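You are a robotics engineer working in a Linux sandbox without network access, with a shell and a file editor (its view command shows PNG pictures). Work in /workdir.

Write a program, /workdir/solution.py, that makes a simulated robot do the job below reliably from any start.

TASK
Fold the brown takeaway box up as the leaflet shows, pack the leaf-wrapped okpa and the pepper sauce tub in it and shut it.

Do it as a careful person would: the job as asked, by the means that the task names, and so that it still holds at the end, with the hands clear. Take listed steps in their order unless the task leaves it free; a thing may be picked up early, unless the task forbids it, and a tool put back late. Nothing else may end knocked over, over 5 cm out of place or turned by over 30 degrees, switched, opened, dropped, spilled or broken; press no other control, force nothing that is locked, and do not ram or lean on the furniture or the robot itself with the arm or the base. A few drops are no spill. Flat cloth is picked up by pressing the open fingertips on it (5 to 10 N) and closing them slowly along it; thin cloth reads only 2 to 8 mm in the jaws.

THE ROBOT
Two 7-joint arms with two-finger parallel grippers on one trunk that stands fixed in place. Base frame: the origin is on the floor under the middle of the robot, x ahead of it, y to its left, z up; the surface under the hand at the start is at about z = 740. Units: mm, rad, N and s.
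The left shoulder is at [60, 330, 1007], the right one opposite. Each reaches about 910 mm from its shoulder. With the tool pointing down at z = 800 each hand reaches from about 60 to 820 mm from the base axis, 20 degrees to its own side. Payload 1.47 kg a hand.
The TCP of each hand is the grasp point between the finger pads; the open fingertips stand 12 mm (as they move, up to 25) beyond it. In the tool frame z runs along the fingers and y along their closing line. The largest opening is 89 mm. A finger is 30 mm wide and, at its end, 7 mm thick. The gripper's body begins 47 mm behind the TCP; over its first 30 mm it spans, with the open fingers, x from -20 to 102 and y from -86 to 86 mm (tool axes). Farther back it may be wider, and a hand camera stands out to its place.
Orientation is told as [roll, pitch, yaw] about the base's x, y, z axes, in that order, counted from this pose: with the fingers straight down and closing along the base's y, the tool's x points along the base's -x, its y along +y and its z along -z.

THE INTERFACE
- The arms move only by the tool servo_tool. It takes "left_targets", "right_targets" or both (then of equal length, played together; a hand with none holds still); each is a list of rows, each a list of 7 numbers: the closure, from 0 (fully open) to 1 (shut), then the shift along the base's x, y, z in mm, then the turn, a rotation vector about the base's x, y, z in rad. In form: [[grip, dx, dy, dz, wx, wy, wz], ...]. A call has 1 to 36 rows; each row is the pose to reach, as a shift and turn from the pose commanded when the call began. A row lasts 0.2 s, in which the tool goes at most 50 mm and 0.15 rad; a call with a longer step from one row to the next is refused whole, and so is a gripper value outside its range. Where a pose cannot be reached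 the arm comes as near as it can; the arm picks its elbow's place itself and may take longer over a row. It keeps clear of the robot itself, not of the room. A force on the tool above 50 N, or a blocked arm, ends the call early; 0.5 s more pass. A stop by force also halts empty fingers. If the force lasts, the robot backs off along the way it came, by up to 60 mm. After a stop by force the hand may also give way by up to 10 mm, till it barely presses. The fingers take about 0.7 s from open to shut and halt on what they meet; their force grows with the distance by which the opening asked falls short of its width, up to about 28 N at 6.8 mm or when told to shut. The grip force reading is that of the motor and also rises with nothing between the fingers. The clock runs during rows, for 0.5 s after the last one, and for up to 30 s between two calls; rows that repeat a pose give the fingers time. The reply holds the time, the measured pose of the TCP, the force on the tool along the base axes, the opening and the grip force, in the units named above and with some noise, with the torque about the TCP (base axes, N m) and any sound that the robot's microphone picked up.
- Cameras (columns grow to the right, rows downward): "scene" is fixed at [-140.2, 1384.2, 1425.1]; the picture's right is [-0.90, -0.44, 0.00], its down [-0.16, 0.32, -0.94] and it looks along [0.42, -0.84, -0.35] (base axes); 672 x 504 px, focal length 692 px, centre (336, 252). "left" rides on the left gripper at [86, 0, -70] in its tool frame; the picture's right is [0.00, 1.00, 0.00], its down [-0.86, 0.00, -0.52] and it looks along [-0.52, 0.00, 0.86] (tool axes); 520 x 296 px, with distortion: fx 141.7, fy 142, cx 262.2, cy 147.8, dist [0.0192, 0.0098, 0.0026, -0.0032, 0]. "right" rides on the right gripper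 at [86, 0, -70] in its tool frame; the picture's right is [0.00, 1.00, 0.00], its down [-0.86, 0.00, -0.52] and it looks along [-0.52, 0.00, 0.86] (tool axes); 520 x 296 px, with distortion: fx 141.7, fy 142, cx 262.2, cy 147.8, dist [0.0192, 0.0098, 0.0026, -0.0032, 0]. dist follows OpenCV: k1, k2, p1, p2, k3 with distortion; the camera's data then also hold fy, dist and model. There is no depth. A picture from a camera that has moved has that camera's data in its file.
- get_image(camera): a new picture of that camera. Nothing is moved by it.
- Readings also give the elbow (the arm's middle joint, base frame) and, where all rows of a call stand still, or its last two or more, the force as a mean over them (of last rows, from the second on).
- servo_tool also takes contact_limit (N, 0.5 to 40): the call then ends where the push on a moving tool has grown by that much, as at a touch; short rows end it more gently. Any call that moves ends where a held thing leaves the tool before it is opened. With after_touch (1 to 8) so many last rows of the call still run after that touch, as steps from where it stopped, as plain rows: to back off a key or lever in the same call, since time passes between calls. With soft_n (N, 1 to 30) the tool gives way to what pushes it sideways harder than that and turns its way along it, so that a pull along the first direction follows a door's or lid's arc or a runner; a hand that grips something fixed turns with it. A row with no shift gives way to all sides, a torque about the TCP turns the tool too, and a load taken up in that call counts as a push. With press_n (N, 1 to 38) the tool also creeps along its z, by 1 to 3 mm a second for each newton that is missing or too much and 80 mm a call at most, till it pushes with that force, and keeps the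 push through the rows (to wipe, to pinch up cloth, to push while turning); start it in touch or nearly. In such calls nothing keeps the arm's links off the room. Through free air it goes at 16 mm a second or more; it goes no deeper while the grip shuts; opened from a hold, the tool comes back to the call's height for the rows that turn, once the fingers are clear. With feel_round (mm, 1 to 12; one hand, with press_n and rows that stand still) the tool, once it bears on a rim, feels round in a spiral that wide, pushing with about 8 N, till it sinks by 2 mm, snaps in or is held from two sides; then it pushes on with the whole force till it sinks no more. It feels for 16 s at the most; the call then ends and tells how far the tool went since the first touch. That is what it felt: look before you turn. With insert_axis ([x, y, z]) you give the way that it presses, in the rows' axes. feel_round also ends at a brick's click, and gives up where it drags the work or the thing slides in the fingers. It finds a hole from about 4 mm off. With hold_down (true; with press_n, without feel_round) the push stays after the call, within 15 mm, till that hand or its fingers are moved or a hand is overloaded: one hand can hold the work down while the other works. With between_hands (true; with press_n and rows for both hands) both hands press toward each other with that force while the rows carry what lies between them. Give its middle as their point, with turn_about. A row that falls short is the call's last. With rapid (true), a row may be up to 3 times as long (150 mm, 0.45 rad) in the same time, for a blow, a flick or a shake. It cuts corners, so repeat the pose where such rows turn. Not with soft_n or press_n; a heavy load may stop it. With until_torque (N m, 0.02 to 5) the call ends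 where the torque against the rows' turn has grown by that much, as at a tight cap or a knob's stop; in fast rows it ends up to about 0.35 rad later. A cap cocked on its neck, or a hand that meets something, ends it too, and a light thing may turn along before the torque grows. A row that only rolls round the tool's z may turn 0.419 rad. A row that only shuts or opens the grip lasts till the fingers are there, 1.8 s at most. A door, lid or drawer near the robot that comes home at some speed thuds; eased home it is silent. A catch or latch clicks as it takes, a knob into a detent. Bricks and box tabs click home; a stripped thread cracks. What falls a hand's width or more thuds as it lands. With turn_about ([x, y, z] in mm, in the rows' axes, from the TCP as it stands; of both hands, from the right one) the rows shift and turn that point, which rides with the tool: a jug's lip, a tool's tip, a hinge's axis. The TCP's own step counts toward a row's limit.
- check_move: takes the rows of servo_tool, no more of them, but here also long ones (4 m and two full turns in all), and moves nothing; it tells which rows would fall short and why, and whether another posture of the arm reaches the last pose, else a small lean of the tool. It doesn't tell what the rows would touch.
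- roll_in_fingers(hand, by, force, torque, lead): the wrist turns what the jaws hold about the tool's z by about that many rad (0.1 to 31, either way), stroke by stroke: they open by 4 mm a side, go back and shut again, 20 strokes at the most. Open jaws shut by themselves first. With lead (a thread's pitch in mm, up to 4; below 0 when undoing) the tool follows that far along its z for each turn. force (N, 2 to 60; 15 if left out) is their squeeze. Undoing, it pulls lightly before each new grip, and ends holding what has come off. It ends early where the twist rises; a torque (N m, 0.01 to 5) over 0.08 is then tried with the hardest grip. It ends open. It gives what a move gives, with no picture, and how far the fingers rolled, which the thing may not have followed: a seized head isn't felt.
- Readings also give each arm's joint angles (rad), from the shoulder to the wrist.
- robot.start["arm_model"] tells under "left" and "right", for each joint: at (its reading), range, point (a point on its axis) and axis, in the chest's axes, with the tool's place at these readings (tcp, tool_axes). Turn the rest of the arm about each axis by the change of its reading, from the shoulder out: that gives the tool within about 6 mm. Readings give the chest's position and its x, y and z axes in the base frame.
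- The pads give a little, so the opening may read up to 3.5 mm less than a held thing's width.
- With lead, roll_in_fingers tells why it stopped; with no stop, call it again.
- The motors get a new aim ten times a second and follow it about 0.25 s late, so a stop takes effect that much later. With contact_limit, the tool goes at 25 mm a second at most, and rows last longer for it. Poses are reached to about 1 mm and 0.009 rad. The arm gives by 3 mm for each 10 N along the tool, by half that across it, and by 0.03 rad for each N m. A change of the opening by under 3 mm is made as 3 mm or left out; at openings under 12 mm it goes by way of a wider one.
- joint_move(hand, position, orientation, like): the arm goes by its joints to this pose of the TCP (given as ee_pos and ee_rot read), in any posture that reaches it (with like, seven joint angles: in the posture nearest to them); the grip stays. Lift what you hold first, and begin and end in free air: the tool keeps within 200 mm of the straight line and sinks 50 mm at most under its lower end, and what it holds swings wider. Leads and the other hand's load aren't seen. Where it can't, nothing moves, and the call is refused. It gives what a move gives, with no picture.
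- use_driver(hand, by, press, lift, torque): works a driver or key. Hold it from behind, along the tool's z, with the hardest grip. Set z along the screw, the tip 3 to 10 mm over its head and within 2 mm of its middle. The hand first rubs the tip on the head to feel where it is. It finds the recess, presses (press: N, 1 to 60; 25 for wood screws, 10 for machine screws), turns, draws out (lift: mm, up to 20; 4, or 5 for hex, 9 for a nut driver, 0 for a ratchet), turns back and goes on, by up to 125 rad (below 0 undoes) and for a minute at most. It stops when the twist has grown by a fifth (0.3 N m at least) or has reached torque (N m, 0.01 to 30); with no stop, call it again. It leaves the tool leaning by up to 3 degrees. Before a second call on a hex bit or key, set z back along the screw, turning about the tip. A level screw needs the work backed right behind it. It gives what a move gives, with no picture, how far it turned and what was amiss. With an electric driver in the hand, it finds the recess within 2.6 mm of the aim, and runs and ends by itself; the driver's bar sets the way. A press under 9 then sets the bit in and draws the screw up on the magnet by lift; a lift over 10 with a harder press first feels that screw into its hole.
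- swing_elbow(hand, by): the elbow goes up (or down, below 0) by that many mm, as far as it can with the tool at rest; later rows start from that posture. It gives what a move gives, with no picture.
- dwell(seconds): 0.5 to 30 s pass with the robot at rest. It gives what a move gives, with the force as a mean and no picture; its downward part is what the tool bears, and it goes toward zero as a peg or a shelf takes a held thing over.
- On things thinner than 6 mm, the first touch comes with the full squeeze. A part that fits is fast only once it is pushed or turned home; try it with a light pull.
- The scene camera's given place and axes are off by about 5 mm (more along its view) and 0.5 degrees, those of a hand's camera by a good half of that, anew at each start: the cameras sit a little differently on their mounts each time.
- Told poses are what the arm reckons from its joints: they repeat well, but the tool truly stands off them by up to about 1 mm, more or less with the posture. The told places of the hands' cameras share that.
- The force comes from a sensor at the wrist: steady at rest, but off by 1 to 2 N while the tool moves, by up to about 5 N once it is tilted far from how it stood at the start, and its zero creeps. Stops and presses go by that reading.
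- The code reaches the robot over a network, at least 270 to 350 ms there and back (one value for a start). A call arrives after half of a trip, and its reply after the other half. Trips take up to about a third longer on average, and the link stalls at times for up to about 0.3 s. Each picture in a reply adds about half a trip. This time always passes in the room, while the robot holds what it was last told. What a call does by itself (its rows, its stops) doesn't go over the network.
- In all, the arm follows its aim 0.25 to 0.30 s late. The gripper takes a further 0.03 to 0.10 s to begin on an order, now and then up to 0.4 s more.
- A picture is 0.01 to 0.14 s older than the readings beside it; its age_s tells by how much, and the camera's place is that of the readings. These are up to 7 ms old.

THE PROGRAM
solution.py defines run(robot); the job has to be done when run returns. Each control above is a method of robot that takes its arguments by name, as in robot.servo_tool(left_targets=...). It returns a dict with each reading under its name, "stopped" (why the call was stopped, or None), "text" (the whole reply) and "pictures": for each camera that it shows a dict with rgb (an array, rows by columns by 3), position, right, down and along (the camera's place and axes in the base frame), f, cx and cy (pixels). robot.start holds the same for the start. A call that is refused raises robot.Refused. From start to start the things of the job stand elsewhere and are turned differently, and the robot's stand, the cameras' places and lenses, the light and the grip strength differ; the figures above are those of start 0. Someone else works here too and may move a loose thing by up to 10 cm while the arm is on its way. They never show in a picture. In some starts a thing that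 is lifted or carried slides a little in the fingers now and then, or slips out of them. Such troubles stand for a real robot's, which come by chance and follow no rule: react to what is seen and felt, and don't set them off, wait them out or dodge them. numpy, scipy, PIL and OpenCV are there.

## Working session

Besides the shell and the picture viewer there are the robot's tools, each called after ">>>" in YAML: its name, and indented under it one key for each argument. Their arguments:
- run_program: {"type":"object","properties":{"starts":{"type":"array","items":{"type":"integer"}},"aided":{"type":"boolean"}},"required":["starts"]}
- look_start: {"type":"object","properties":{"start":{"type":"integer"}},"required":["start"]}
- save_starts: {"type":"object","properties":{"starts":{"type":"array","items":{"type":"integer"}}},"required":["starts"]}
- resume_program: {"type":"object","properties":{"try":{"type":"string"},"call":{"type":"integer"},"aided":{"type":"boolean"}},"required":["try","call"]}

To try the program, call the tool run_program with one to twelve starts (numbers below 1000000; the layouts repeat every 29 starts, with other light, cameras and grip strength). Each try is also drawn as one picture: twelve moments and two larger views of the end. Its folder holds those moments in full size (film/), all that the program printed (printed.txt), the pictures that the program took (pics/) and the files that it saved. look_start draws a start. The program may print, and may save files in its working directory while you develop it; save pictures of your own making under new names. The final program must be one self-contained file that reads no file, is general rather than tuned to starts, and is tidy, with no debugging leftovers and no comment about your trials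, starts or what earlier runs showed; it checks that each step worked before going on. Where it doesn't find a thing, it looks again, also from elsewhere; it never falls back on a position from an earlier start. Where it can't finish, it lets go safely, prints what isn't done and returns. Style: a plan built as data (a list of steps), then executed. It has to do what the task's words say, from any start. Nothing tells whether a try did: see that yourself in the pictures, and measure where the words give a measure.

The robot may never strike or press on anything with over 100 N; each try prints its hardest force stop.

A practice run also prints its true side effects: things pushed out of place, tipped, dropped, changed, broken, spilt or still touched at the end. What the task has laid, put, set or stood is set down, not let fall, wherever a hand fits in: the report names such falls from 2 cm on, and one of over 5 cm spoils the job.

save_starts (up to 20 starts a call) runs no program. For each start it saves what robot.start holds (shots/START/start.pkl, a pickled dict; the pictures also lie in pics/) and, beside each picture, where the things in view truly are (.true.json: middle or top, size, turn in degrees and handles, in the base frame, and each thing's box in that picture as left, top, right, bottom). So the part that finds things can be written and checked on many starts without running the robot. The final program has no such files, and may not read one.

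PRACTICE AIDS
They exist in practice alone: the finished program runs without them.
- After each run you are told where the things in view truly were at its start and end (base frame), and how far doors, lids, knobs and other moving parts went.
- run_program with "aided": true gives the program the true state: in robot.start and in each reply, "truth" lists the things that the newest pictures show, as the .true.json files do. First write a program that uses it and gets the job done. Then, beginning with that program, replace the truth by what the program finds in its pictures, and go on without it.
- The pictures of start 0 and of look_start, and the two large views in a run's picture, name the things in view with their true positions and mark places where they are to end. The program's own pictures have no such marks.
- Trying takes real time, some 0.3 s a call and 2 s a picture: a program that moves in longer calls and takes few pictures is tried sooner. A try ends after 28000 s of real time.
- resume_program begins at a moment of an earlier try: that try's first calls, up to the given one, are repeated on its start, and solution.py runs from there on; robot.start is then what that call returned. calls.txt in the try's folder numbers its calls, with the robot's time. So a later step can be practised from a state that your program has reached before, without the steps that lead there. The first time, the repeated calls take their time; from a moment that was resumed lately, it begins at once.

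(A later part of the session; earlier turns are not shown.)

```bash
cd /workdir && cat src/p1*.py src/p2*.py
```

```text
"""Fold the takeaway box as its leaflet shows, pack the okpa and the sauce tub, and shut it.

Lengths are in mm, forces in N and angles in degrees. The box's own axes are u (towards
the lid), v (to its left) and w (up from the table). The job is the list PLAN at the end.
"""
from collections import namedtuple
from copy import copy
from itertools import islice, pairwise, product

import cv2
import numpy as np
from scipy.optimize import least_squares
from scipy.spatial import cKDTree
from scipy.spatial.transform import Rotation

X, Y, Z = np.eye(3)
TABLE, OPEN = 740.0, 89.0
HANDS = ('left', 'right')
SIGN = {'left': 1, 'right': -1}
OTHER = {'left': 'right', 'right': 'left'}


class Failed(Exception):
    """A step did not work."""


# ---------------------------------------------------------------- geometry
# A pose is [x, y, z of the point between the fingertips, yaw, lean in x, lean in y, opening];
# the lean is the way that the top of the hand tilts.

FINGERS_DOWN = np.diag([-1.0, 1.0, -1.0])
LINKAGE = np.linspace(0.9, 0, 91)
LINKAGE_GAP = 2 * (9 + 35.465 * np.cos(LINKAGE) - 42.039 * np.sin(LINKAGE))
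LINKAGE_TIP = 35.465 * np.sin(LINKAGE) + 42.039 * np.cos(LINKAGE) - 29.9


def cs(deg):
    return np.array([np.cos(np.radians(deg)), np.sin(np.radians(deg))])


def rot(axis, deg):
    return Rotation.from_rotvec(np.radians(deg) * np.asarray(axis, float)).as_matrix()


def wrap(deg):
    return (deg + 180) % 360 - 180


def tip_length(gap):
    """How far the fingertips stand beyond the TCP at this opening."""
    return np.interp(gap, LINKAGE_GAP, LINKAGE_TIP)


def tool_axes(pose):
    return rot([-pose[5], pose[4], 0], 1) @ rot(Z, pose[3]) @ FINGERS_DOWN


def tcp_of(pose):
    return pose[:3] - tool_axes(pose)[:, 2] * tip_length(pose[6])


def pose_of(tcp, axes, gap):
    up = -axes[:, 2]
    lean = np.degrees(np.arccos(min(up[2], 1))) * up[:2] / max(np.hypot(*up[:2]), 1e-9)
    flat = rot([lean[1], -lean[0], 0], 1) @ axes @ FINGERS_DOWN
    return np.array([*(tcp - up * tip_length(gap)), np.degrees(np.arctan2(flat[1, 0], flat[0, 0])), *lean, gap])


def shifted(pose, by):
    return pose + np.r_[by, 0, 0, 0, 0]


def drawn_back(pose, by):
    return shifted(pose, -by * tool_axes(pose)[:, 2])


def opened(pose, gap):
    return np.r_[pose[:6], gap]


def resting_on(pose, w):
    """The pose at the height where the lowest corner of the fingertips lies w over the table."""
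    axes = tool_axes(pose)
    return shifted(pose, (TABLE + w + abs(axes[2, 0]) * 15 + abs(axes[2, 1]) * (pose[6] / 2 + 2) - pose[2]) * Z)


class Frame:
    """A place on the table: its origin and the heading of its u axis."""

    def __init__(self, x, y, heading):
        self.place = np.array([x, y, heading], float)
        self.origin = np.array([x, y, TABLE])
        self.heading = heading
        self.axes = rot(Z, heading)

    def point(self, local):
        return self.origin + np.asarray(local, float) @ self.axes.T

    def local(self, point):
        return (np.asarray(point, float) - self.origin) @ self.axes

    def pose(self, u, v, w, yaw=0, lean=(0, 0), gap=0):
        return np.array([*self.point([u, v, w]), self.heading + yaw, *(self.axes[:2, :2] @ lean), gap])

    def change_to(self, other):
        return np.r_[other.place[:2] - self.place[:2], wrap(other.heading - self.heading)]

    def distance_to(self, other):
        """About how far the box's ends go on the way from here to there."""
        return np.linalg.norm(self.change_to(other) * [1, 1, 2.5])


WORLD = Frame(0, 0, 0)


# ---------------------------------------------------------------- the box
CARD = 3.0
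WALL, LID, FLAP, WING = 50.0, 143.2, 42.3, 43.0
END, SIDE = 76.6, 91.5


def mirrored(half):
    return half + [(u, -v) for u, v in half[::-1]]


def blank_panels():
    """name: (parent, a point of its crease, way outward from the crease, outline), as it lies flat."""
    panels = {
        'base': (None, (END, 0), (-1, 0), mirrored([(-END, SIDE), (END, SIDE)])),
        'front wall': ('base', (-END, 0), (-1, 0), mirrored([(-END, 92), (-126.6, 92)])),
        'wall top': ('front wall', (-126.6, 0), (-1, 0), mirrored([(-126.6, 90), (-133.4, 89.5)])),
        'inner wall': ('wall top', (-133.4, 0), (-1, 0), mirrored(
            [(-133.4, 89.5), (-182, 85.5), (-182, 69), (-185, 65), (-185, 35), (-182, 31)])),
        'back wall': ('base', (END, 0), (1, 0), mirrored([(END, 92), (126.5, 92)])),
        'lid': ('back wall', (126.5, 0), (1, 0), mirrored([(126.5, 87), (269.7, 87)])),
        'flap': ('lid', (269.7, 0), (1, 0), mirrored([(269.7, 80), (312, 70)])),
    }
    for hand, s in SIGN.items():
        for name, parent, crease, outward, outline in (
            ('side', 'base', (0, SIDE), (0, 1), [(-73.2, SIDE), (-73.2, 141.7), (73.2, 141.7), (73.2, SIDE)]),
            ('front ear', f'{hand} side', (-73.2, 0), (-1, 0),
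             [(-73.2, 94.5), (-73.2, 140.5), (-113, 140.5), (-132.5, 131), (-132.5, 94.5)]),
            ('back ear', f'{hand} side', (73.2, 0), (1, 0),
             [(73.2, 94.5), (73.2, 140.5), (111, 140.5), (130.5, 131), (130.5, 94.5)]),
            ('wing', 'lid', (0, 87), (0, 1),
             [(133, 87), (135, 95), (141, 104), (150, 112), (163, 121), (180, 130), (248, 130), (262, 87)]),
        ):
            flip = np.array([1, s])
            panels[f'{hand} {name}'] = (parent, crease * flip, outward * flip, outline * flip)
    return panels


PANELS = blank_panels()


def outline_samples():
    """Points along all panels' edges: the panel's number, the point and the edge's direction."""
    rows = []
    for number, (*_, outline) in enumerate(PANELS.values()):
        corners = np.c_[outline, np.zeros(len(outline))]
        for a, b in zip(corners, np.roll(corners, -1, axis=0)):
            length = np.linalg.norm(b - a)
            count = int(np.ceil(length / 6))
            rows += [(number, a + (b - a) * (k + 0.5) / count, (b - a) / length) for k in range(count)]
    return [np.array(column) for column in zip(*rows)]


EDGE_PANEL, EDGE_POINT, EDGE_WAY = outline_samples()


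class Box:
    """Where the box lies and how far each panel is folded; the base's angle is its tilt off the table."""

    def __init__(self, frame, angles=None):
        self.frame = frame
        self.angles = dict.fromkeys(PANELS, 0.0) | (angles or {})

    def with_angles(self, angles):
        return Box(self.frame, self.angles | angles)

    def placed(self, points=EDGE_POINT, panels=EDGE_PANEL):
        """Where points of the flat blank are now."""
        moves = {None: (self.frame.axes, self.frame.origin)}
        for name, (parent, crease, outward, _) in PANELS.items():
            turn = rot([outward[1], -outward[0], 0], self.angles[name])
            pivot = np.r_[crease, CARD / 2]
            axes, origin = moves[parent]
            moves[name] = (axes @ turn, origin + axes @ (pivot - turn @ pivot))
        axes, origins = (np.array(column)[panels] for column in zip(*map(moves.get, PANELS)))
        return np.einsum('nij,nj->ni', axes, points) + origins


# ---------------------------------------------------------------- the arms
SWIVELS = {'left': (30,), 'right': (20, 10, 0, -12, -25, -35)}      # how far the elbows may be swung outward
HAND_LENGTH, REACH, ELBOW_LIMIT = 247.0, (195.0, 690.0), -350.0
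PARKED = {'left': WORLD.pose(480, 470, 280, 180), 'right': WORLD.pose(450, -170, 290, -90)}


def hand_balls(tcp, axes, gap):
    """Balls [x, y, z, radius] that cover a hand."""
    tip, half = tip_length(gap), gap / 2
    balls = [(0, 0, -205, 48), (0, 0, -165, 42), (0, 0, -70, 28), (94, 0, -78, 21), (68, 0, -98, 11), (48, 0, -112, 11)]
    for s in (-1, 1):
        balls += [(0, s * 12, -125, 37), (0, s * 24, -97, 33), (0, s * 38, -70, 25), (0, s * (half + 61) / 2, -68, 20),
                  (0, s * (half + 26), tip - 61, 17), (0, s * (half + 9), tip - 38, 16)]
        balls += [(x, s * (half + 5), tip - z, 8) for x in (-8, 8) for z in (8, 20)]
    balls = np.array(balls, float)
    return np.c_[tcp + balls[:, :3] @ axes.T, balls[:, 3]]


def gap_between(first, second):
    distances = np.linalg.norm(first[:, None, :3] - second[:, :3], axis=2)
    return (distances - first[:, 3:] - second[:, 3]).min()


def gap_to(tree, balls):
    return (tree.query(balls[:, :3])[0] - balls[:, 3]).min()


class Arm:
    """Kinematics and rough shape of one arm."""

    def __init__(self, start, hand):
        model, chest = start['arm_model'][hand], np.array(start['chest position'])
        self.sign, self.swivels = SIGN[hand], SWIVELS[hand]
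        self.at, (self.low, self.high) = np.array(model['at']), np.array(model['range']).T
        self.points, self.axes = np.array(model['point']) + chest, np.array(model['axis'], float)
        self.axes /= np.linalg.norm(self.axes, axis=1, keepdims=True)
        self.tcp, self.tool = np.array(model['tcp']) + chest, np.array(model['tool_axes']).T
        self.shoulder = self.points[0]

    def chain(self, joints):
        """The TCP, the tool's axes, and each joint's point and axis."""
        turn, shift, points, axes = np.eye(3), np.zeros(3), [], []
        steps = Rotation.from_rotvec(self.axes * (joints - self.at)[:, None]).as_matrix()
        for point, axis, step in zip(self.points, self.axes, steps):
            points.append(turn @ point + shift)
            axes.append(turn @ axis)
            turn, shift = turn @ step, shift + turn @ (point - step @ point)
        return turn @ self.tcp + shift, turn @ self.tool, np.array(points), np.array(axes)

    def wrist_from_shoulder(self, pose):
        return tcp_of(pose) - HAND_LENGTH * tool_axes(pose)[:, 2] - self.shoulder

    def solve(self, pose, near=None):
        """Joint angles for the pose with the elbow up and off the wall on the right, or None.

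        The shoulder has two ways to point the upper arm. Unless the other is like near, the one is taken
        that stays within its range as the arm stretches.
        """
        for swivel in self.swivels if self.spare_reach(pose) > -15 else ():
            joints = self.solve_swung(pose, swivel)
            if joints is None:
                break
            if self.chain(joints)[2][3, 1] < ELBOW_LIMIT:
                continue
            ways = [(way + np.pi) % (2 * np.pi) - np.pi
                    for way in (joints, joints * [1, -1, 1, 1, 1, 1, 1] + [np.pi, 0, np.pi, 0, 0, 0, 0])]
            ways.sort(key=lambda way: (np.abs(way[[0, 2]]).max() > 2.5, -way[1] * (1 if near is None else near[1])))
            return ways[0] if self.spare_turn(ways[0]) > 0.08 else None
        return None

    def solve_swung(self, pose, swivel):
        goal, goal_axes, wrist = tcp_of(pose), tool_axes(pose), self.wrist_from_shoulder(pose)
        bearing = np.degrees(np.arctan2(wrist[1], wrist[0]))
        across = rot(wrist / np.linalg.norm(wrist), -self.sign * swivel) @ np.r_[cs(bearing + 90), 0] / 200
        base, roll = -self.sign * np.radians(bearing), self.sign * np.radians(wrap(pose[3] - bearing - 180))
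        for twist, tilt in ((0, 0.5), (-0.8, 0.5), (0.8, -0.5), (1.5, -0.5)):
            joints = np.array([base + twist, tilt, -twist, 2, 0, 1.3, roll])
            for _ in range(30):
                tcp, tool, points, axes = self.chain(joints)
                error = np.r_[(goal - tcp) / 200, Rotation.from_matrix(goal_axes @ tool.T).as_rotvec(),
                              (self.shoulder - points[3]) @ across]
                if np.abs(error).max() < 2e-3:
                    if np.cos(joints[4]) > -0.3 and 0 < joints[3] < np.pi and points[3, 2] > self.shoulder[2]:
                        return joints
                    break
                jacobian = np.vstack([np.cross(axes, tcp - points).T / 200, axes.T,
                                      np.cross(axes, points[3] - points) @ across * (np.arange(7) < 3)])
                change = jacobian.T @ np.linalg.solve(jacobian @ jacobian.T + 1e-3 * np.eye(7), error)
                joints += change * min(1, 0.4 / np.abs(change).max())
        return None

    def spare_turn(self, joints):
        return min((joints - self.low).min(), (self.high - joints).min())

    def spare_reach(self, pose):
        distance = np.linalg.norm(self.wrist_from_shoulder(pose))
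        return min(distance - REACH[0], REACH[1] - distance)

    def balls(self, joints, gap):
        tcp, tool, points, _ = self.chain(joints)
        links = ((points[4], tcp - HAND_LENGTH * tool[:, 2], 55, 2), (points[3], points[4], 58, 8),
                 (self.shoulder, points[3], 68, 6), (self.shoulder - 267 * Z, self.shoulder, 68, 5))
        return np.vstack([hand_balls(tcp, tool, gap), [*self.shoulder, 118],
                          *(np.c_[np.linspace(a, b, n), np.full(n, radius)] for a, b, radius, n in links)])


class Rig:
    """Both arms, moved by poses."""

    def __init__(self, robot):
        self.robot, self.reading, self.heard = robot, robot.start, ''
        self.arms = {hand: Arm(robot.start, hand) for hand in HANDS}
        self.aims = {hand: self.pose(hand) for hand in HANDS}
        self.holding = set()

    def pose(self, hand):
        axes = Rotation.from_euler('xyz', self.reading[f'{hand}_ee_rot']).as_matrix() @ FINGERS_DOWN
        return pose_of(np.array(self.reading[f'{hand}_ee_pos']), axes, self.reading[f'{hand}_finger_gap'])

    def force(self, hand):
        return np.array(self.reading[f'{hand}_ft_force'])

    def joints(self, hand):
        return np.array(self.reading[f'{hand}_joint angles'])

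    def balls(self, hand):
        return self.arms[hand].balls(self.joints(hand), self.reading[f'{hand}_finger_gap'])

    def call(self, control, **arguments):
        try:
            self.reading = getattr(self.robot, control)(**arguments)
        except self.robot.Refused as refusal:
            raise Failed(f'{control} was refused: {refusal}') from None
        self.heard += ''.join(line for line in self.reading['text'].splitlines() if line.startswith('heard'))
        return self.reading['stopped'] or ''

    def dwell(self, seconds):
        self.call('dwell', seconds=seconds)

    def settle(self, hand):
        """Take the hand's measured pose as the one commanded."""
        pose, gap = self.pose(hand), self.aims[hand][6]
        self.aims[hand] = opened(drawn_back(pose, tip_length(pose[6]) - tip_length(gap)), gap)

    def rows(self, paths, step, turn):
        """The paths of one or both hands, cut into the same number of short rows."""
        rows = {hand: [self.aims[hand]] for hand in paths}
        for k in range(max(map(len, paths.values()))):
            changes = {hand: path[min(k, len(path) - 1)] - rows[hand][-1] for hand, path in paths.items()}
            for change in changes.values():
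                change[3] = wrap(change[3])
            count = max(max(1, np.linalg.norm(c[:3]) / step, np.linalg.norm(c[3:6]) / turn) for c in changes.values())
            for hand, change in changes.items():
                rows[hand] += list(np.linspace(rows[hand][-1], rows[hand][-1] + change, int(np.ceil(count)) + 1)[1:])
        return {hand: path[1:] for hand, path in rows.items()}

    def go(self, paths, step=40, turn=7, wait=0, **options):
        """Move hands through poses. Gives True where a contact_limit ended the move."""
        rows = self.rows({hand: np.atleast_2d(path) for hand, path in paths.items()}, step, turn)
        rows = {hand: path + path[-1:] * wait for hand, path in rows.items()}
        while any(rows.values()):
            targets = {}
            for hand, path in rows.items():
                tcp, axes = tcp_of(self.aims[hand]), tool_axes(self.aims[hand])
                targets[f'{hand}_targets'] = [
                    np.r_[np.clip(1 - pose[6] / OPEN, 0, 1), tcp_of(pose) - tcp,
                          Rotation.from_matrix(tool_axes(pose) @ axes.T).as_rotvec()].tolist() for pose in path[:36]]
            stop = self.call('servo_tool', **targets, **options)
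            played = int(stop.split('row ')[1].split()[0]) if 'held thing' in stop else 36
            for hand, path in rows.items():
                self.aims[hand], rows[hand] = path[:played][-1], path[played:]
                if stop or 'press_n' in options:
                    self.settle(hand)
            if 'held thing' in stop:
                if any(rows.values()):
                    rows = self.rows(rows, step + 1, turn + 0.5)
            elif stop and 'contact_limit' in options:
                return True
            elif stop or 'out of reach' in self.reading['text']:
                raise Failed(stop or 'a pose is out of reach')
        return False

    def grip(self, hand, *gaps):
        self.go({hand: [opened(self.aims[hand], gap) for gap in gaps]}, wait=4)

    def hold_down(self, hand, pose, force):
        """Press the shut fingertips on the card at this pose and leave them pressing."""
        pressing = dict(press_n=force, hold_down=True, insert_axis=[0, 0, -1])
        unloaded = self.force(hand)
        self.holding.add(hand)
        self.go({hand: [shifted(pose, 15 * Z), shifted(pose, 2 * Z)]}, wait=2)
        self.go({hand: self.aims[hand]}, wait=10, **pressing)
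        drag = (self.force(hand) - unloaded) * [1, 1, 0]
        self.go({hand: shifted(self.aims[hand], drag / 3)}, step=2, wait=4, **pressing)
        if (self.force(hand) - unloaded)[2] < force / 2 or self.pose(hand)[2] > pose[2] + 4:
            raise Failed(f'the {hand} hand does not hold the card down')

    def withdraw(self, hand, height=130):
        """Draw the hand back along its fingers, and then up to this height over the table."""
        clear = drawn_back(self.aims[hand], 45)
        self.go({hand: [clear, shifted(clear, max(0, TABLE + height - clear[2]) * Z)]}, wait=2)
        self.holding.discard(hand)
        self.settle(hand)

    def swing(self, hand, goal, splits=2):
        """Move the arm by its joints; a swing that is refused is made in halves."""
        tcp, axes = self.arms[hand].chain(goal)[:2]
        orientation = Rotation.from_matrix(axes @ FINGERS_DOWN).as_euler('xyz')
        try:
            stop = self.call('joint_move', hand=hand, position=tcp.tolist(), orientation=orientation.tolist(),
                             like=goal.tolist())
        except Failed:
            if not splits:
                raise
            self.swing(hand, (self.joints(hand) + goal) / 2, splits - 1)
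            self.swing(hand, goal, splits - 1)
            return
        self.settle(hand)
        if stop:
            raise Failed(stop)
```

```bash
cd /workdir && cat src/p3_*.py src/p3b*.py
```

```text
# ---------------------------------------------------------------- seeing
CARD_TINT = 0.22                        # how much browner than the table the card looks
CELL, MAP_CORNER, MAP_SHAPE = 4.0, np.array([100.0, -560.0]), (230, 350)


def sample(image, pixels):
    pixels = np.asarray(pixels, np.float32)
    return cv2.remap(image, pixels[..., 0], pixels[..., 1], cv2.INTER_LINEAR, borderValue=0)


class View:
    """One picture of a hand's camera. mount is the camera's true shift and turn on its hand."""

    def __init__(self, picture, hand, mount, arm_balls):
        self.hand, self.mount = hand, mount
        self.told_place = np.asarray(picture['position'], float)
        self.told_axes = np.array([picture[key] for key in ('right', 'down', 'along')], float)
        self.focal = np.array([picture['f'], picture.get('fy', picture['f'])])
        self.centre = np.array([picture['cx'], picture['cy']]) - 0.5
        self.dist = np.asarray(picture.get('dist', np.zeros(5)), float)
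        rgb = cv2.GaussianBlur(picture['rgb'].astype(np.float32), (0, 0), 0.6) + 1
        self.light = rgb.mean(axis=2)
        self.valid = self.unblocked(arm_balls).astype(np.float32)
        grey = (self.valid > 0) & (np.abs(rgb[..., 0] - rgb[..., 2]) < 0.2 * self.light)
        if grey.any():
            rgb /= np.median(rgb[grey] / self.light[grey, None], axis=0)
        red, green, blue = np.moveaxis(rgb, 2, 0)
        self.brown = red - blue
        self.tint = (red - blue) / (red + blue)
        self.redness = (red - green) / (red + green)
        self.card = (self.tint > CARD_TINT / 2) & (self.redness > 0.02)

    def unblocked(self, balls):
        """The pixels that show neither the camera's own hand nor the other arm."""
        rows, columns = self.light.shape
        blocked = self.light < 0.3 * np.median(self.light[:rows // 2])
        blocked = cv2.morphologyEx(blocked.astype(np.uint8), cv2.MORPH_OPEN, np.ones((3, 3)))
        blocked[int(0.78 * rows):] = 1
        rays = self.rays(np.mgrid[:rows:4, :columns:4][::-1].reshape(2, -1).T + 1.5)
        offsets = balls[:, :3] - self.camera()[0]
        along = rays @ offsets.T
        hit = ((along > 0) & ((offsets ** 2).sum(axis=1) - along ** 2 < (balls[:, 3] + 6) ** 2)).any(axis=1)
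        blocked |= cv2.resize(hit.reshape(-1, len(range(0, columns, 4))).astype(np.uint8), (columns, rows))
        return cv2.dilate(blocked, np.ones((7, 7))) == 0

    def without(self, points):
        """The same view with the region of these points blocked."""
        view = copy(self)
        view.valid = cv2.fillPoly(self.valid.copy(), [cv2.convexHull(self.project(points).astype(np.int32))], 0)
        return view

    def camera(self, mount=None):
        mount = self.mount if mount is None else mount
        return self.told_place + mount[:3] @ self.told_axes, rot(mount[3:], 1) @ self.told_axes

    def project(self, points, mount=None):
        place, axes = self.camera(mount)
        local = (points - place) @ axes.T
        depth = np.maximum(local[..., 2], np.hypot(local[..., 0], local[..., 1]) / 2.4 + 1e-6)
        x, y = local[..., 0] / depth, local[..., 1] / depth
        k1, k2, p1, p2, k3 = self.dist
        r = x * x + y * y
        gain = 1 + r * (k1 + r * (k2 + r * k3))
        bent = [x * gain + 2 * p1 * x * y + p2 * (r + 2 * x * x), y * gain + p1 * (r + 2 * y * y) + 2 * p2 * x * y]
        return np.stack(bent, axis=-1) * self.focal + self.centre

    def rays(self, pixels):
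        flat = cv2.undistortPoints(((pixels - self.centre) / self.focal)[:, None], np.eye(3), self.dist)[:, 0]
        rays = np.c_[flat, np.ones(len(flat))] @ self.camera()[1]
        return rays / np.linalg.norm(rays, axis=1, keepdims=True)

    def on_plane(self, pixels, z):
        place, rays = self.camera()[0], self.rays(np.asarray(pixels, float))
        return place + rays * ((z - place[2]) / np.minimum(rays[:, 2:], -0.05))

    def from_above(self, image, z=TABLE):
        """The image's unblocked part laid on the map of the table."""
        cells = np.moveaxis(np.indices(MAP_SHAPE), 0, -1) * CELL + MAP_CORNER
        pixels = self.project(np.dstack([cells, np.full(MAP_SHAPE, z)]))
        return sample(image.astype(np.float32) * self.valid, pixels)

    def silhouette(self, box):
        mask = np.zeros(self.light.shape, np.uint8)
        for w in (0, CARD):
            pixels = np.round(self.project(box.placed(EDGE_POINT + w * Z)) * 8).astype(np.int32)
            for number in range(len(PANELS)):
                cv2.fillPoly(mask, [pixels[EDGE_PANEL == number]], 1, shift=3)
        return mask.astype(np.float32)

    def agreement(self, box):
        """Card-coloured less other pixels inside the box's silhouette."""
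        return float((self.silhouette(box) * self.valid * (2 * self.card - 1)).sum())

    def outline(self, box, reach):
        """Seek the card's edge within reach pixels of the box's silhouette.

        Gives the points of the blank that were found, their panels, their pixels, the outward
        normals there, and how many points were in view.
        """
        low, high = (self.project(box.placed(EDGE_POINT + w * Z)) for w in (0, CARD))
        way = self.project(box.placed(EDGE_POINT + EDGE_WAY)) - low
        normal = way[:, ::-1] * [1, -1] / np.maximum(np.linalg.norm(way, axis=1, keepdims=True), 1e-6)
        points = np.r_[EDGE_POINT, EDGE_POINT]
        panels, normal = np.r_[EDGE_PANEL, EDGE_PANEL], np.r_[normal, -normal]
        low, high = np.r_[low, low], np.r_[high, high]
        upper = ((high - low) * normal).sum(axis=1) > 0
        points, pixels = points + np.outer(upper, CARD * Z), np.where(upper[:, None], high, low)

        def across(image, steps):
            return sample(image, pixels[:, None] + np.asarray(steps)[:, None] * normal[:, None])

        mask = across(self.silhouette(box), [-5, -3, -1, 2, 3, 5])
        clear = across(self.valid, [-4, -2, 0, 2, 4]).min(axis=1) > 0.99
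        in_view = clear & (mask[:, :3].min(axis=1) > 0.9) & (mask[:, 3:].max(axis=1) < 0.1)
        steps = np.arange(-reach - 4, reach + 4.1, 0.5)
        brown, tint, valid = (np.lib.stride_tricks.sliding_window_view(across(image, steps), 17, axis=1)
                              for image in (self.brown, self.tint, self.valid))
        inside, outside = tint[..., :4].mean(axis=2), tint[..., -4:].mean(axis=2)
        good = (inside > 0.6 * CARD_TINT) & (np.abs(outside) < 0.4 * CARD_TINT) & (valid.min(axis=2) > 0.99)
        drop = (brown[..., 4:8].sum(axis=2) - brown[..., 9:13].sum(axis=2)) * good
        best, rows = drop.argmax(axis=1), np.arange(len(pixels))
        profile = brown[rows, best]
        floor, ceiling = profile[:, -4:].mean(axis=1), profile[:, :4].mean(axis=1)
        share = np.clip((profile[:, 4:13] - floor[:, None]) / np.maximum(ceiling - floor, 1)[:, None], 0, 1)
        offset = steps[best + 8] + (share.sum(axis=1) - 4.5) / 2
        keep = in_view & (drop[rows, best] > 0)
        return points[keep], panels[keep], (pixels + offset[:, None] * normal)[keep], normal[keep], in_view.sum()


def best_place(evidence, points, weights, headings, near=None):
    """The frame in which the weighted points collect most evidence on the map, and their score."""
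    best = (-np.inf, None)
    half = int(np.linalg.norm(points, axis=1).max() / CELL) + 2
    for heading in headings:
        kernel = np.zeros((2 * half + 1, 2 * half + 1), np.float32)
        cells = np.round(points @ rot(Z, heading)[:2, :2].T / CELL).astype(int) + half
        np.add.at(kernel, tuple(cells.T), weights)
        field = evidence(heading) if callable(evidence) else evidence
        score = cv2.filter2D(field, -1, kernel, borderType=cv2.BORDER_CONSTANT)
        if near is not None:
            score[np.hypot(*(np.indices(MAP_SHAPE) * CELL + (MAP_CORNER - near[:2])[:, None, None])) > 150] = -np.inf
        if score.max() > best[0]:
            cell = np.unravel_index(score.argmax(), MAP_SHAPE)
            best = (score.max(), Frame(*(MAP_CORNER + CELL * np.array(cell)), heading))
    return best[1], best[0]


def patch_with_ring(mask, ring):
    """Map cells of a shape (weight 1) and of a ring round it (weight -1)."""
    around = cv2.dilate(mask, cv2.getStructuringElement(cv2.MORPH_ELLIPSE, (2 * ring + 1, 2 * ring + 1)))
    cells = np.argwhere(around)
    return cells, np.where(mask[tuple(cells.T)] > 0, 1.0, -1.0)


def search_box(views, box, anywhere=False):
    """Rough place of the box, folded as it is known to be."""
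    shape = np.zeros((250, 250), np.uint8)
    points, eye = box.placed(), views[0].camera()[0]
    points = eye + (points - eye) * (eye[2] - TABLE) / np.maximum(eye[2] - points[:, 2:], 60)
    cells = np.round(box.frame.local(points)[:, 1::-1] / CELL + 125).astype(np.int32)
    for number in range(len(PANELS)):
        cv2.fillPoly(shape, [cells[EDGE_PANEL == number]], 1)
    cells, weights = patch_with_ring(shape, 7)
    evidence = sum(view.from_above(np.where(view.card, 1 * (view.tint < 1.4 * CARD_TINT), -1)) for view in views)
    headings = range(-180, 180, 3) if anywhere else box.frame.heading + np.arange(-39, 40, 3)
    frame, _ = best_place(evidence, (cells - 125) * CELL, weights, headings, None if anywhere else box.frame.origin)
    return Box(frame, box.angles)


def guess_angles(views, box, least):
    """The box with these creases at the angles, from the least on, that suit the views best.

    What the views don't show stays as it is.
    """
    def agreement(trial):
        change = sum(abs(trial.angles[name] - box.angles[name]) for name in least)
        return sum(view.agreement(trial) for view in views) - 1.5 * change

    def improved(guess, names):
        for name in names + names[:-1]:
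            guess = max((guess.with_angles({name: angle}) for angle in range(least[name], 125, 5)), key=agreement)
        return guess

    names = list(least)
    starts = [(box, names)]
    if len(names) > 1:
        starts += [(box, names[::-1])] + [(box.with_angles(dict.fromkeys(names, angle)), names) for angle in (0, 45)]
    return max((improved(*start) for start in starts), key=agreement)


def fit_box(views, box, slack=None, calibrate=False):
    """Fit the box's outline to the views.

    slack tells by how many degrees creases may differ from what box says. With calibrate the
    cameras' mounts are fitted too. Gives the box, the share of its outline that fits, and how
    uncertain its place remains.
    """
    slack = slack or {}
    mounts = {view.hand: view.mount for view in views} if calibrate else {}
    spread = np.r_[100, 100, 30, list(slack.values()), np.tile([3, 3, 3, 0.3, 0.3, 0.3], len(mounts))]
    start = np.r_[box.frame.place, [box.angles[name] for name in slack], *mounts.values()]
    prior = np.r_[start[:3 + len(slack)], np.zeros(6 * len(mounts))]

    def unpack(p):
        fitted = Box(Frame(*p[:3]), box.angles | dict(zip(slack, p[3:])))
        return fitted, dict(zip(mounts, p[3 + len(slack):].reshape(-1, 6)))

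    def misses(p):
        fitted, trial = unpack(p)
        return [((view.project(fitted.placed(points, panels), trial.get(view.hand)) - pixels) * normals).sum(axis=1)
                for view, (points, panels, pixels, normals, _) in zip(views, found)]

    p = start
    for reach in (12, 7, 4, 2.5, 2.5):
        found = [view.outline(unpack(p)[0], reach) for view in views]
        fit = least_squares(lambda p: np.r_[*misses(p), (p - prior) / spread], p, loss='cauchy',
                            f_scale=reach / 4, x_scale='jac', max_nfev=6)
        p = fit.x
        for hand, mount in unpack(p)[1].items():
            mounts[hand][:] = mount
    share = (np.abs(np.concatenate(misses(p))) < 1.3).sum() / max(sum(seen[4] for seen in found), 40)
    variance = np.diag(np.linalg.inv(fit.jac.T @ fit.jac + np.diag(spread ** -2.0)))
    return unpack(p)[0], share, np.sqrt(variance[:2].sum())


BOARD_TOP, FOOD_HEIGHT, FOOD_WIDTH, OKPA_LENGTH = 9.0, 31.0, 53.0, 115.0


def grid(first, second):
    return np.array(list(product(first, second)), float)


def find_board(views, box):
    """The serving board: a brown square on the right, beside the box."""
    taken = np.zeros(MAP_SHAPE, np.uint8)
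    cv2.fillPoly(taken, [cv2.convexHull(((box.placed()[:, :2] - MAP_CORNER)[:, ::-1] / CELL).astype(np.int32))], 1)
    taken[:, int((200 - MAP_CORNER[1]) / CELL):] = 1
    brown, seen = (sum(view.from_above(image(view), TABLE + BOARD_TOP) for view in views) for image in (
        lambda view: np.where(view.tint > CARD_TINT / 2, 1, -1), lambda view: view.valid))
    shape = np.zeros((70, 70), np.uint8)
    shape[14:57, 13:58] = 1
    cells, weights = patch_with_ring(shape, 7)
    frame, score = best_place(brown / np.maximum(seen, 1) * (1 - taken), (cells - 35) * CELL, weights, range(0, 90, 3))
    return frame if score > 1000 else None


def find_leaflet(views):
    """The middle of the leaflet's lower edge: a long step from the table to white paper."""
    slopes = np.zeros((2, *MAP_SHAPE), np.float32)
    for view in views:
        grey = np.abs(view.tint) < 0.45 * CARD_TINT
        seen = cv2.erode(view.from_above(grey), np.ones((3, 3))) > 0.99
        light = np.log(cv2.GaussianBlur(view.from_above(view.light), (0, 0), 1) + 1)
        slopes += np.array(np.gradient(light)) * seen / (np.hypot(*np.gradient(light)) + 0.03)
    along = np.arange(-330, 331, CELL)
    weights = np.where(np.abs(along) <= 210, 1, -1.7)
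    frame, score = best_place(lambda heading: np.tensordot(cs(heading), slopes, 1).astype(np.float32),
                              np.c_[0 * along, along], weights, range(-45, 46))
    return frame if score > 40 else None


def loaf_points():
    """Points on the okpa's skin: rounded rings, one above the other."""
    circle = cs(np.arange(0, 360, 10)).T
    ring = np.sign(circle) * np.abs(circle) ** 0.55 * [OKPA_LENGTH / 2, FOOD_WIDTH / 2]
    levels = ((3, 0.85), (10, 0.98), (16, 1), (24, 0.95), (FOOD_HEIGHT, 0.75))
    return np.vstack([np.c_[ring * scale, np.full(len(ring), w)] for w, scale in levels])


def find_okpa(view, floor, _expected=None):
    """The place of the green loaf, or None. floor(place) tells how high the ground is there."""
    green = 0.4 * view.tint - view.redness
    mask = (green > 0.06) & (view.redness < 0.06) & (green * view.light > 0.025 * np.median(view.light))
    mask = cv2.morphologyEx(mask.astype(np.uint8), cv2.MORPH_OPEN, np.ones((3, 3)))
    mask = cv2.morphologyEx(mask, cv2.MORPH_CLOSE, np.ones((9, 9)))
    ways = cs(np.arange(0, 360, 10))
    contours = cv2.findContours(mask, cv2.RETR_EXTERNAL, cv2.CHAIN_APPROX_NONE)[0]
    for contour in sorted(contours, key=cv2.contourArea, reverse=True)[:3]:
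        rim = view.on_plane(contour[:, 0], TABLE + FOOD_HEIGHT)[:, :2].astype(np.float32)
        centre, size, heading = cv2.minAreaRect(rim)
        rough = Frame(*centre, heading + 90 * (size[1] > size[0]))
        skin, extent = loaf_points() + floor(rough) * Z, (contour[:, 0] @ ways).max(axis=0) + 0.5
        fit = least_squares(lambda place: (view.project(Frame(*place).point(skin)) @ ways).max(axis=0) - extent,
                            rough.place, loss='soft_l1', max_nfev=20)
        area = cv2.contourArea(cv2.convexHull(view.project(Frame(*fit.x).point(skin)).astype(np.float32)))
        if np.abs(fit.fun).mean() < 0.07 * np.sqrt(area) and cv2.contourArea(contour) > max(150, 0.65 * area):
            return Frame(*fit.x)
    return None


def find_tub(view, floor, expected=None):
    """The place of the tub, or None: a round white lid of the right size. Less will do where it is expected."""
    cell, top = 1.5, TABLE + (CARD + BOARD_TOP) / 2 + FOOD_HEIGHT
    points = np.dstack([*np.indices((300, 300)) - 150, np.zeros((300, 300))]) * cell + view.on_plane([view.centre], top)
    pixels = view.project(points)
    white = cv2.GaussianBlur(sample(np.log(view.light) - np.abs(view.tint), pixels), (0, 0), 1)
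    slopes = np.array(np.gradient(white)) * sample(view.valid, pixels) / (np.hypot(*np.gradient(white)) + 0.02)
    offsets = (np.indices((51, 51)) - 25) * cell
    radius = np.maximum(np.hypot(*offsets), 1)
    ring = np.exp(-((radius - FOOD_WIDTH / 2) / 1.5) ** 2)
    score = sum(cv2.filter2D(slope, -1, -way * ring / ring.sum()) for slope, way in zip(slopes, offsets / radius))
    disc = radius < FOOD_WIDTH / 2 - 4
    score *= cv2.filter2D(sample(np.abs(view.tint), pixels), -1, disc / disc.sum()) < 0.2
    if expected is not None:
        score += 0.2 * (np.linalg.norm(expected.local(points)[..., :2], axis=2) < 15)
    if score.max() < 0.62:
        return None
    pixel = pixels[np.unravel_index(score.argmax(), score.shape)]
    rough = Frame(*view.on_plane([pixel], top)[0, :2], 0)
    return Frame(*view.on_plane([pixel], TABLE + floor(rough) + FOOD_HEIGHT)[0, :2], 0)


# squeeze is the first opening to ask of the jaws and grip the range of their force: the okpa is soft.
# lift is how high the fingertips carry it: the okpa may hang by one end.
Food = namedtuple('Food', 'name length squeeze grip lift find')
OKPA = Food('okpa', OKPA_LENGTH, 46.7, (8, 10), 104, find_okpa)
TUB = Food('sauce tub', FOOD_WIDTH, 49.0, (9, 22), 76, find_tub)


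def board_points(board):
    """Points on the board and on the food that it carries."""
    top = grid(np.linspace(-90, 90, 19), np.linspace(-90, 90, 19))
    return board.point(np.c_[top, BOARD_TOP + FOOD_HEIGHT * (np.abs(top).max(axis=1) < 75)])


def leaflet_points(leaflet):
    """Points on the leaflet, which leans back, and on its stand."""
    sheet = grid(np.linspace(0, 1, 30), np.linspace(-210, 210, 43))[:, [0, 1, 0]]
    return leaflet.point(np.vstack([sheet * [153, 1, 265], sheet * [195, 1, 0]]))


def cloth_points(views):
    """Points over whatever is yellow."""
    cloth = sum(view.from_above((view.tint > 0.55) & (view.redness > 0.04) & (view.redness < 0.25)) for view in views)
    cloth = cv2.morphologyEx((cloth > 0.5).astype(np.uint8), cv2.MORPH_OPEN, np.ones((7, 7)))
    cloth = np.argwhere(cloth[::4, ::4]) * 4 * CELL + MAP_CORNER
    return np.vstack([np.c_[cloth, np.full(len(cloth), TABLE + w)] for w in (0, 30, 60, 90)])
```

```bash
cd /workdir && cat src/p4*.py src/p7*.py
```

```text
# ---------------------------------------------------------------- the workplace
ROOMY = 15.0                            # clearance beyond which one way is as good as another


class Job:
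    """The robot, and what it knows of the box and of the things round it."""

    def __init__(self, robot):
        self.rig = Rig(robot)
        self.mounts = {hand: np.zeros(6) for hand in HANDS}
        self.box = self.board = self.leaflet = None
        self.room = cKDTree([[2000, 0, 0]])
        self.creased = {}               # angles below which creases no longer spring back
        self.packed = {}                # the foods in the tray, and their u
        self.surveyed, self.overviews = False, 0

    # ---- moving through free air

    def clearance(self, poses, floor=-np.inf):
        """The least spare reach and room of hands at these pairs of poses; it stops at floor."""
        least = ROOMY
        for pair in poses:
            shapes = []
            for hand, pose in pair.items():
                arm = self.rig.arms[hand]
                joints = arm.solve(pose)
                if joints is None:
                    return -np.inf
                shapes.append(arm.balls(joints, pose[6]))
                least = min(least, arm.spare_reach(pose), 70 * arm.spare_turn(joints), gap_to(self.room, shapes[-1]))
            if len(shapes) == 2:
                least = min(least, gap_between(*shapes))
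            if least <= floor:
                break
        return least

    def is_free(self, hand, stops):
        """Whether the arm can swing through these joint angles."""
        other, opening = self.rig.balls(OTHER[hand]), self.rig.aims[hand][6]
        card = cKDTree(self.box.placed()) if self.box else self.room
        gaps = []
        for first, second in pairwise([self.rig.joints(hand), *stops]):
            for joints in np.linspace(first, second, int(np.abs(second - first).max() / 0.1) + 2):
                balls = self.rig.arms[hand].balls(joints, opening)
                gaps.append([gap_between(balls, other), gap_to(self.room, balls), gap_to(card, balls),
                             (balls[:-5, 2] - balls[:-5, 3]).min() - TABLE, balls[:, 1].min() - ELBOW_LIMIT + 40])
        at_ends = np.min([gaps[0], gaps[-1]], axis=0).clip(max=40)
        return (np.min(gaps, axis=0) > at_ends - 0.4 * np.abs(at_ends) - 1).all()

    def routes(self, hand, pose):
        """Lists of joint angles that lead to the pose: straight, then over the top."""
        arm, joints = self.rig.arms[hand], self.rig.joints(hand)

        def above(end, height, near):
            stops = (arm.solve(shifted(end, rise * Z), near) for rise in np.arange(TABLE + height - end[2], 0, -40))
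            return next((stop for stop in stops if stop is not None), near)

        for height, near in ((260, None), (360, None), (260, joints), (360, joints)):
            goal, parked = arm.solve(pose, near), arm.solve(PARKED[hand])
            if goal is not None:
                up, down = above(self.rig.pose(hand), height, joints), above(pose, height, goal)
                yield from ([*vias, goal] for vias in ([], [up], [down], [up, down], [up, parked, down]))

    def travel(self, hand, pose):
        self.make_room(hand, [pose])
        for attempt in range(2):
            for stops in self.routes(hand, pose):
                if self.is_free(hand, stops):
                    for stop in stops:
                        self.rig.swing(hand, stop)
                    if abs(self.rig.aims[hand][6] - pose[6]) > 3:
                        self.rig.go({hand: pose}, wait=3)
                    return
            if attempt == 0 and OTHER[hand] not in self.rig.holding and pose is not PARKED[hand]:
                self.park(OTHER[hand])
        raise Failed(f'there is no free way for the {hand} arm')

    def park(self, hand):
        if np.linalg.norm(self.rig.aims[hand][:3] - PARKED[hand][:3]) > 30:
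            self.travel(hand, PARKED[hand])

    def make_room(self, hand, poses):
        """Park the other arm if it is idle and near to where this one is going."""
        other, arm = OTHER[hand], self.rig.arms[hand]
        if other in self.rig.holding or poses[0] is PARKED[hand]:
            return
        for pose in poses:
            joints = arm.solve(pose)
            if joints is not None and gap_between(arm.balls(joints, pose[6]), self.rig.balls(other)) < ROOMY:
                self.park(other)

    def let_go(self):
        """Open whatever pinches the box and take both hands off it."""
        for hand in sorted(HANDS, key=lambda hand: hand in self.rig.holding):
            self.rig.settle(hand)
            if self.rig.reading[f'{hand}_finger_force'] > 3 and self.rig.pose(hand)[6] > 1.5:
                self.rig.grip(hand, min(OPEN, self.rig.pose(hand)[6] + 14))
            if hand in self.rig.holding or self.rig.aims[hand][2] < TABLE + 100:
                self.rig.withdraw(hand)

    # ---- looking

    def view(self, hand):
        picture = self.rig.robot.get_image(camera=hand)['pictures'][hand]
        return View(picture, hand, self.mounts[hand], self.rig.balls(OTHER[hand]))

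    def fit(self, views, unknown=(), least=0.75):
        """Measure the box's place, and the unknown creases whatever their angle, in these views.

        At least this share of its outline has to be found where the fit puts it.
        """
        views = [view.without(board_points(self.board)) for view in views]
        box, best = self.box, None
        for attempt in range(3):
            if attempt:
                box = search_box(views, box if attempt == 1 else self.box, anywhere=attempt > 1)
            box = guess_angles(views, box, {name: self.creased.get(name, 0) for name in unknown})
            slack = {name: 8 if name in unknown else 2 for name, angle in box.angles.items() if angle}
            box, share, doubt = fit_box(views, box, slack)
            rival = best is not None and best.frame.distance_to(box.frame) > 15
            if share > least + 0.2 * rival and doubt < 2:
                best, least = box, share
            if best and least > 0.75:
                break
        if best is None:
            raise Failed('the box is not where it should be')
        self.box = best

    def look(self, *hands):
        """Measure the box's place from where the hands are, though they may see little of it."""
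        expected = self.box.frame
        self.fit([self.view(hand) for hand in hands], least=0.42)
        if expected.distance_to(self.box.frame) > 30:
            raise Failed('the box has moved')

    def outlook(self, hand, yaw, u=0, w=170):
        """A pose from which the hand's camera looks down on the box, or as near to it as it gets."""
        for nearer in range(0, 300, 25):
            pose = self.box.frame.pose(*np.array([u, 0]) + 15 * cs(yaw), w, yaw, gap=OPEN)
            way = (self.rig.arms[hand].shoulder - pose[:3]) * [1, 1, 0]
            pose = shifted(pose, nearer * way / np.linalg.norm(way))
            if self.clearance([{hand: pose}]) >= ROOMY:
                return pose
        return None

    def views_from(self, hand, yaws, u=0, w=170):
        """Views of the box, one after the other, with the hand turned to those yaws that it can take."""
        poses = [pose for pose in (self.outlook(hand, yaw, u, w) for yaw in yaws) if pose is not None]
        if not poses:
            raise Failed(f'the {hand} camera cannot get over the box')
        for pose in poses:
            if gap_between(np.array([[*pose[:3], 120]]), self.rig.balls(OTHER[hand])) < 0:
                self.park(OTHER[hand])
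            self.travel(hand, pose)
            yield self.view(hand)

    def inspect(self, unknown=(), u=0):
        """Measure the box from above, with more views till they suffice. The lid may stand upright."""
        views, height = [], 235 if 'lid' in unknown else 170
        for view in islice(self.views_from('left', (180, 90, 0, -90), u, height), 3):
            views.append(view)
            try:
                return self.fit(views, unknown)
            except Failed:
                continue
        self.fit(views, unknown, least=0.6)

    def floor(self, place):
        """How high the ground is at this place."""
        return BOARD_TOP if np.abs(self.board.local(place.origin)).max() < 90 else CARD

    def seek(self, food):
        """Look for a piece of food over the board, then on the way to the box, and then round the board."""
        board, box = self.board.origin, self.box.frame.origin
        for spot in (board, (board + box) / 2, box, board - 100 * X, board + 100 * X, board - 120 * Y):
            for yaw in (-90, 0):
                pose = WORLD.pose(*spot[:2], 190, yaw, gap=OPEN)
                if self.clearance([{'right': pose}]) > 0:
                    self.travel('right', pose)
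                    place = food.find(self.view('right'), self.floor)
                    if place is not None:
                        return place
        raise Failed(f'the {food.name} is not to be seen')

    def note_packed(self, food, place):
        """Whether food at this place lies in the tray and leaves its other half free."""
        ends = self.box.frame.local(place.point(np.outer([-1, 1], X) * (food.length - FOOD_WIDTH) / 2))
        if (np.abs(ends[:, :2]) < np.array([END, SIDE]) - FOOD_WIDTH / 2 + 3).all() and abs(ends[:, 0].mean()) > 22:
            self.packed[food.name] = ends[:, 0].mean()
        return food.name in self.packed

    def check_packed(self, food):
        view = next(self.views_from('right', (0, -90, 90, 180)))
        self.fit([view], least=0.5)
        place = food.find(view, self.floor)
        if place is not None:
            self.note_packed(food, place)

    def overview(self):
        """Pictures of the whole table from high up, each time from somewhat other places."""
        views, aside = [], 35 * cs(110 * self.overviews) * (self.overviews > 0)
        self.overviews += 1
        for hand, *place, yaw in (('right', 380, -150, 0), ('right', 420, -100, -90),
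                                  ('left', 400, 260, 5), ('left', 430, 440, 30)):
            self.travel(hand, WORLD.pose(*place + aside, 280, yaw, gap=OPEN))
            views.append(self.view(hand))
        return views

    def find_again(self, unknown):
        try:
            self.inspect(unknown)
        except Failed:
            self.fit(self.overview(), unknown)

    def survey(self):
        """Find the blank and the things round it, and learn how the cameras sit on the hands."""
        views = self.overview()
        self.box = fit_box(views, search_box(views, Box(WORLD), anywhere=True))[0]
        self.board, leaflet = find_board(views, self.box), find_leaflet(views)
        if self.board is None or leaflet is None:
            raise Failed('the board or the leaflet is not to be seen')
        self.leaflet = cKDTree(leaflet_points(leaflet))
        self.room = cKDTree(np.vstack([board_points(self.board), self.leaflet.data, cloth_points(views)]))
        for hand in ('right', 'left'):
            views = list(islice(self.views_from(hand, SIGN[hand] * np.array([0, 90, 180, 270, 45, 135]), 20, 130), 3))
            self.box, share, _ = fit_box(views, search_box(views[-1:], self.box), calibrate=True)
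            if share < 0.82:
                self.mounts[hand][:] = 0
                raise Failed('the blank does not lie still')
        self.surveyed = True


# ---------------------------------------------------------------- the plan
# ways(job) gives the ways to do a step, station is where the box best lies for it (x, y, heading),
# and the step is done when the panels' angles are within their ranges and the food is in the box.
Step = namedtuple('Step', 'title ways station angles food', defaults=({}, ()))
TRIES = 6
UP, SQUARE = (65, 115), (78, 104)
ACROSS, ASLANT, ALONG = (450, 215, 0), (430, 110, 50), (440, 110, 85)

PLAN = [
    Step('raise the sides', side_folds, ACROSS, {'left side': UP, 'right side': UP}),
    Step('turn the right ears in', lambda job: [FoldEars('right')], ACROSS, {'right front ear': UP, 'right back ear': UP}),
    Step('turn the left ears in', lambda job: [FoldEars('left')], ACROSS, {'left front ear': UP, 'left back ear': UP}),
    Step('raise the front wall and lock it', lambda job: [RollFront()], (485, 205, 10),
         {'front wall': SQUARE, 'wall top': SQUARE, 'inner wall': SQUARE}),
    Step('raise the back wall', tray_tips(90, 46), ASLANT, {'back wall': (30, 95)}),
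    Step('fold the left wing', lid_folds('left wing', 200, (180, 0), (180, -50, 180, (-27, 10))), ASLANT,
         {'left wing': (83, 115)}),
    Step('fold the flap', lid_folds('flap', 269.7, (90, -90), (150, 0, -90, (-20, 0))), ALONG, {'flap': (58, 100)}),
    Step('fold the right wing', lid_folds('right wing', 205, (180, 0), (200, 45, -90, (-20, 0))), ALONG,
         {'right wing': (83, 115)}),
    Step('set the tray down', tray_tips(0), ALONG, {'base': (-8, 8)}),
    Step('pack the okpa', packings(OKPA, (90, -90)), ALONG, food=[OKPA.name]),
    Step('pack the sauce tub', packings(TUB, (180, 0)), ALONG, food=[TUB.name]),
    Step('shut the lid', lambda job: [ShutLid(job.box.angles['back wall'], job.box.angles['lid'])], ALONG,
         {'back wall': SQUARE, 'lid': SQUARE}),
]


def is_done(job, step):
    return set(job.packed) >= set(step.food) and all(
        low <= job.box.angles[name] <= high for name, (low, high) in step.angles.items())


def stations(job, station):
    """Places for the box, the best first: where it lies if that is near the station, then round the station."""
    here = job.box.frame
    if max(job.box.angles['left side'], job.box.angles['right side']) < UP[0]:
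        return [here]
    best = Frame(*station)
    offsets = product(range(-60, 101, 20), range(-80, 121, 20), range(-30, 31, 10))
    frames = sorted((Frame(*best.place + offset) for offset in offsets), key=best.distance_to)
    return [here, *frames] if here.distance_to(best) < 60 else frames


def do(job, step):
    """Choose a place and a way with room enough, bring the box there and work on it."""
    def clearance(choice, floor):
        frame, way = choice
        stays = frame is job.box.frame and job.box.angles['base'] < 10
        least = ROOMY if stays else min(job.room.query(Box(frame, job.box.angles | tilt).placed())[0].min() - 5
                                        for tilt in ({}, {'base': 0}))
        return min(least, job.clearance(way.poses(frame), floor)) if least > floor else least

    frame, way = best_of(product(stations(job, step.station), step.ways(job)), clearance)
    for _ in range(3):
        if job.box.frame.distance_to(frame) > 12:
            slide_box(job, frame)
    way.run(job)


def carry_out(job, step):
    """Work at a step till it is seen to be done. After a mishap the hands let go and the box is measured anew."""
    mishap = False
    for tries_left in range(TRIES, -1, -1):
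        try:
            if mishap:
                job.let_go()
            if not job.surveyed:
                job.survey()
            elif mishap:
                job.find_again(step.angles)
            if is_done(job, step):
                return True
            if tries_left:
                do(job, step)
            mishap = False
        except Failed as trouble:
            print(f'While trying to {step.title}: {trouble}')
            mishap = True
    return False


def finish(job):
    job.let_go()
    for hand in HANDS:
        job.park(hand)


def run(robot):
    job = Job(robot)
    for number, step in enumerate(PLAN):
        if not carry_out(job, step):
            print('Not done:', '; '.join(step.title for step in PLAN[number:]))
            break
    try:
        finish(job)
    except Failed as trouble:
        print(f'The hands may not be clear: {trouble}')
```

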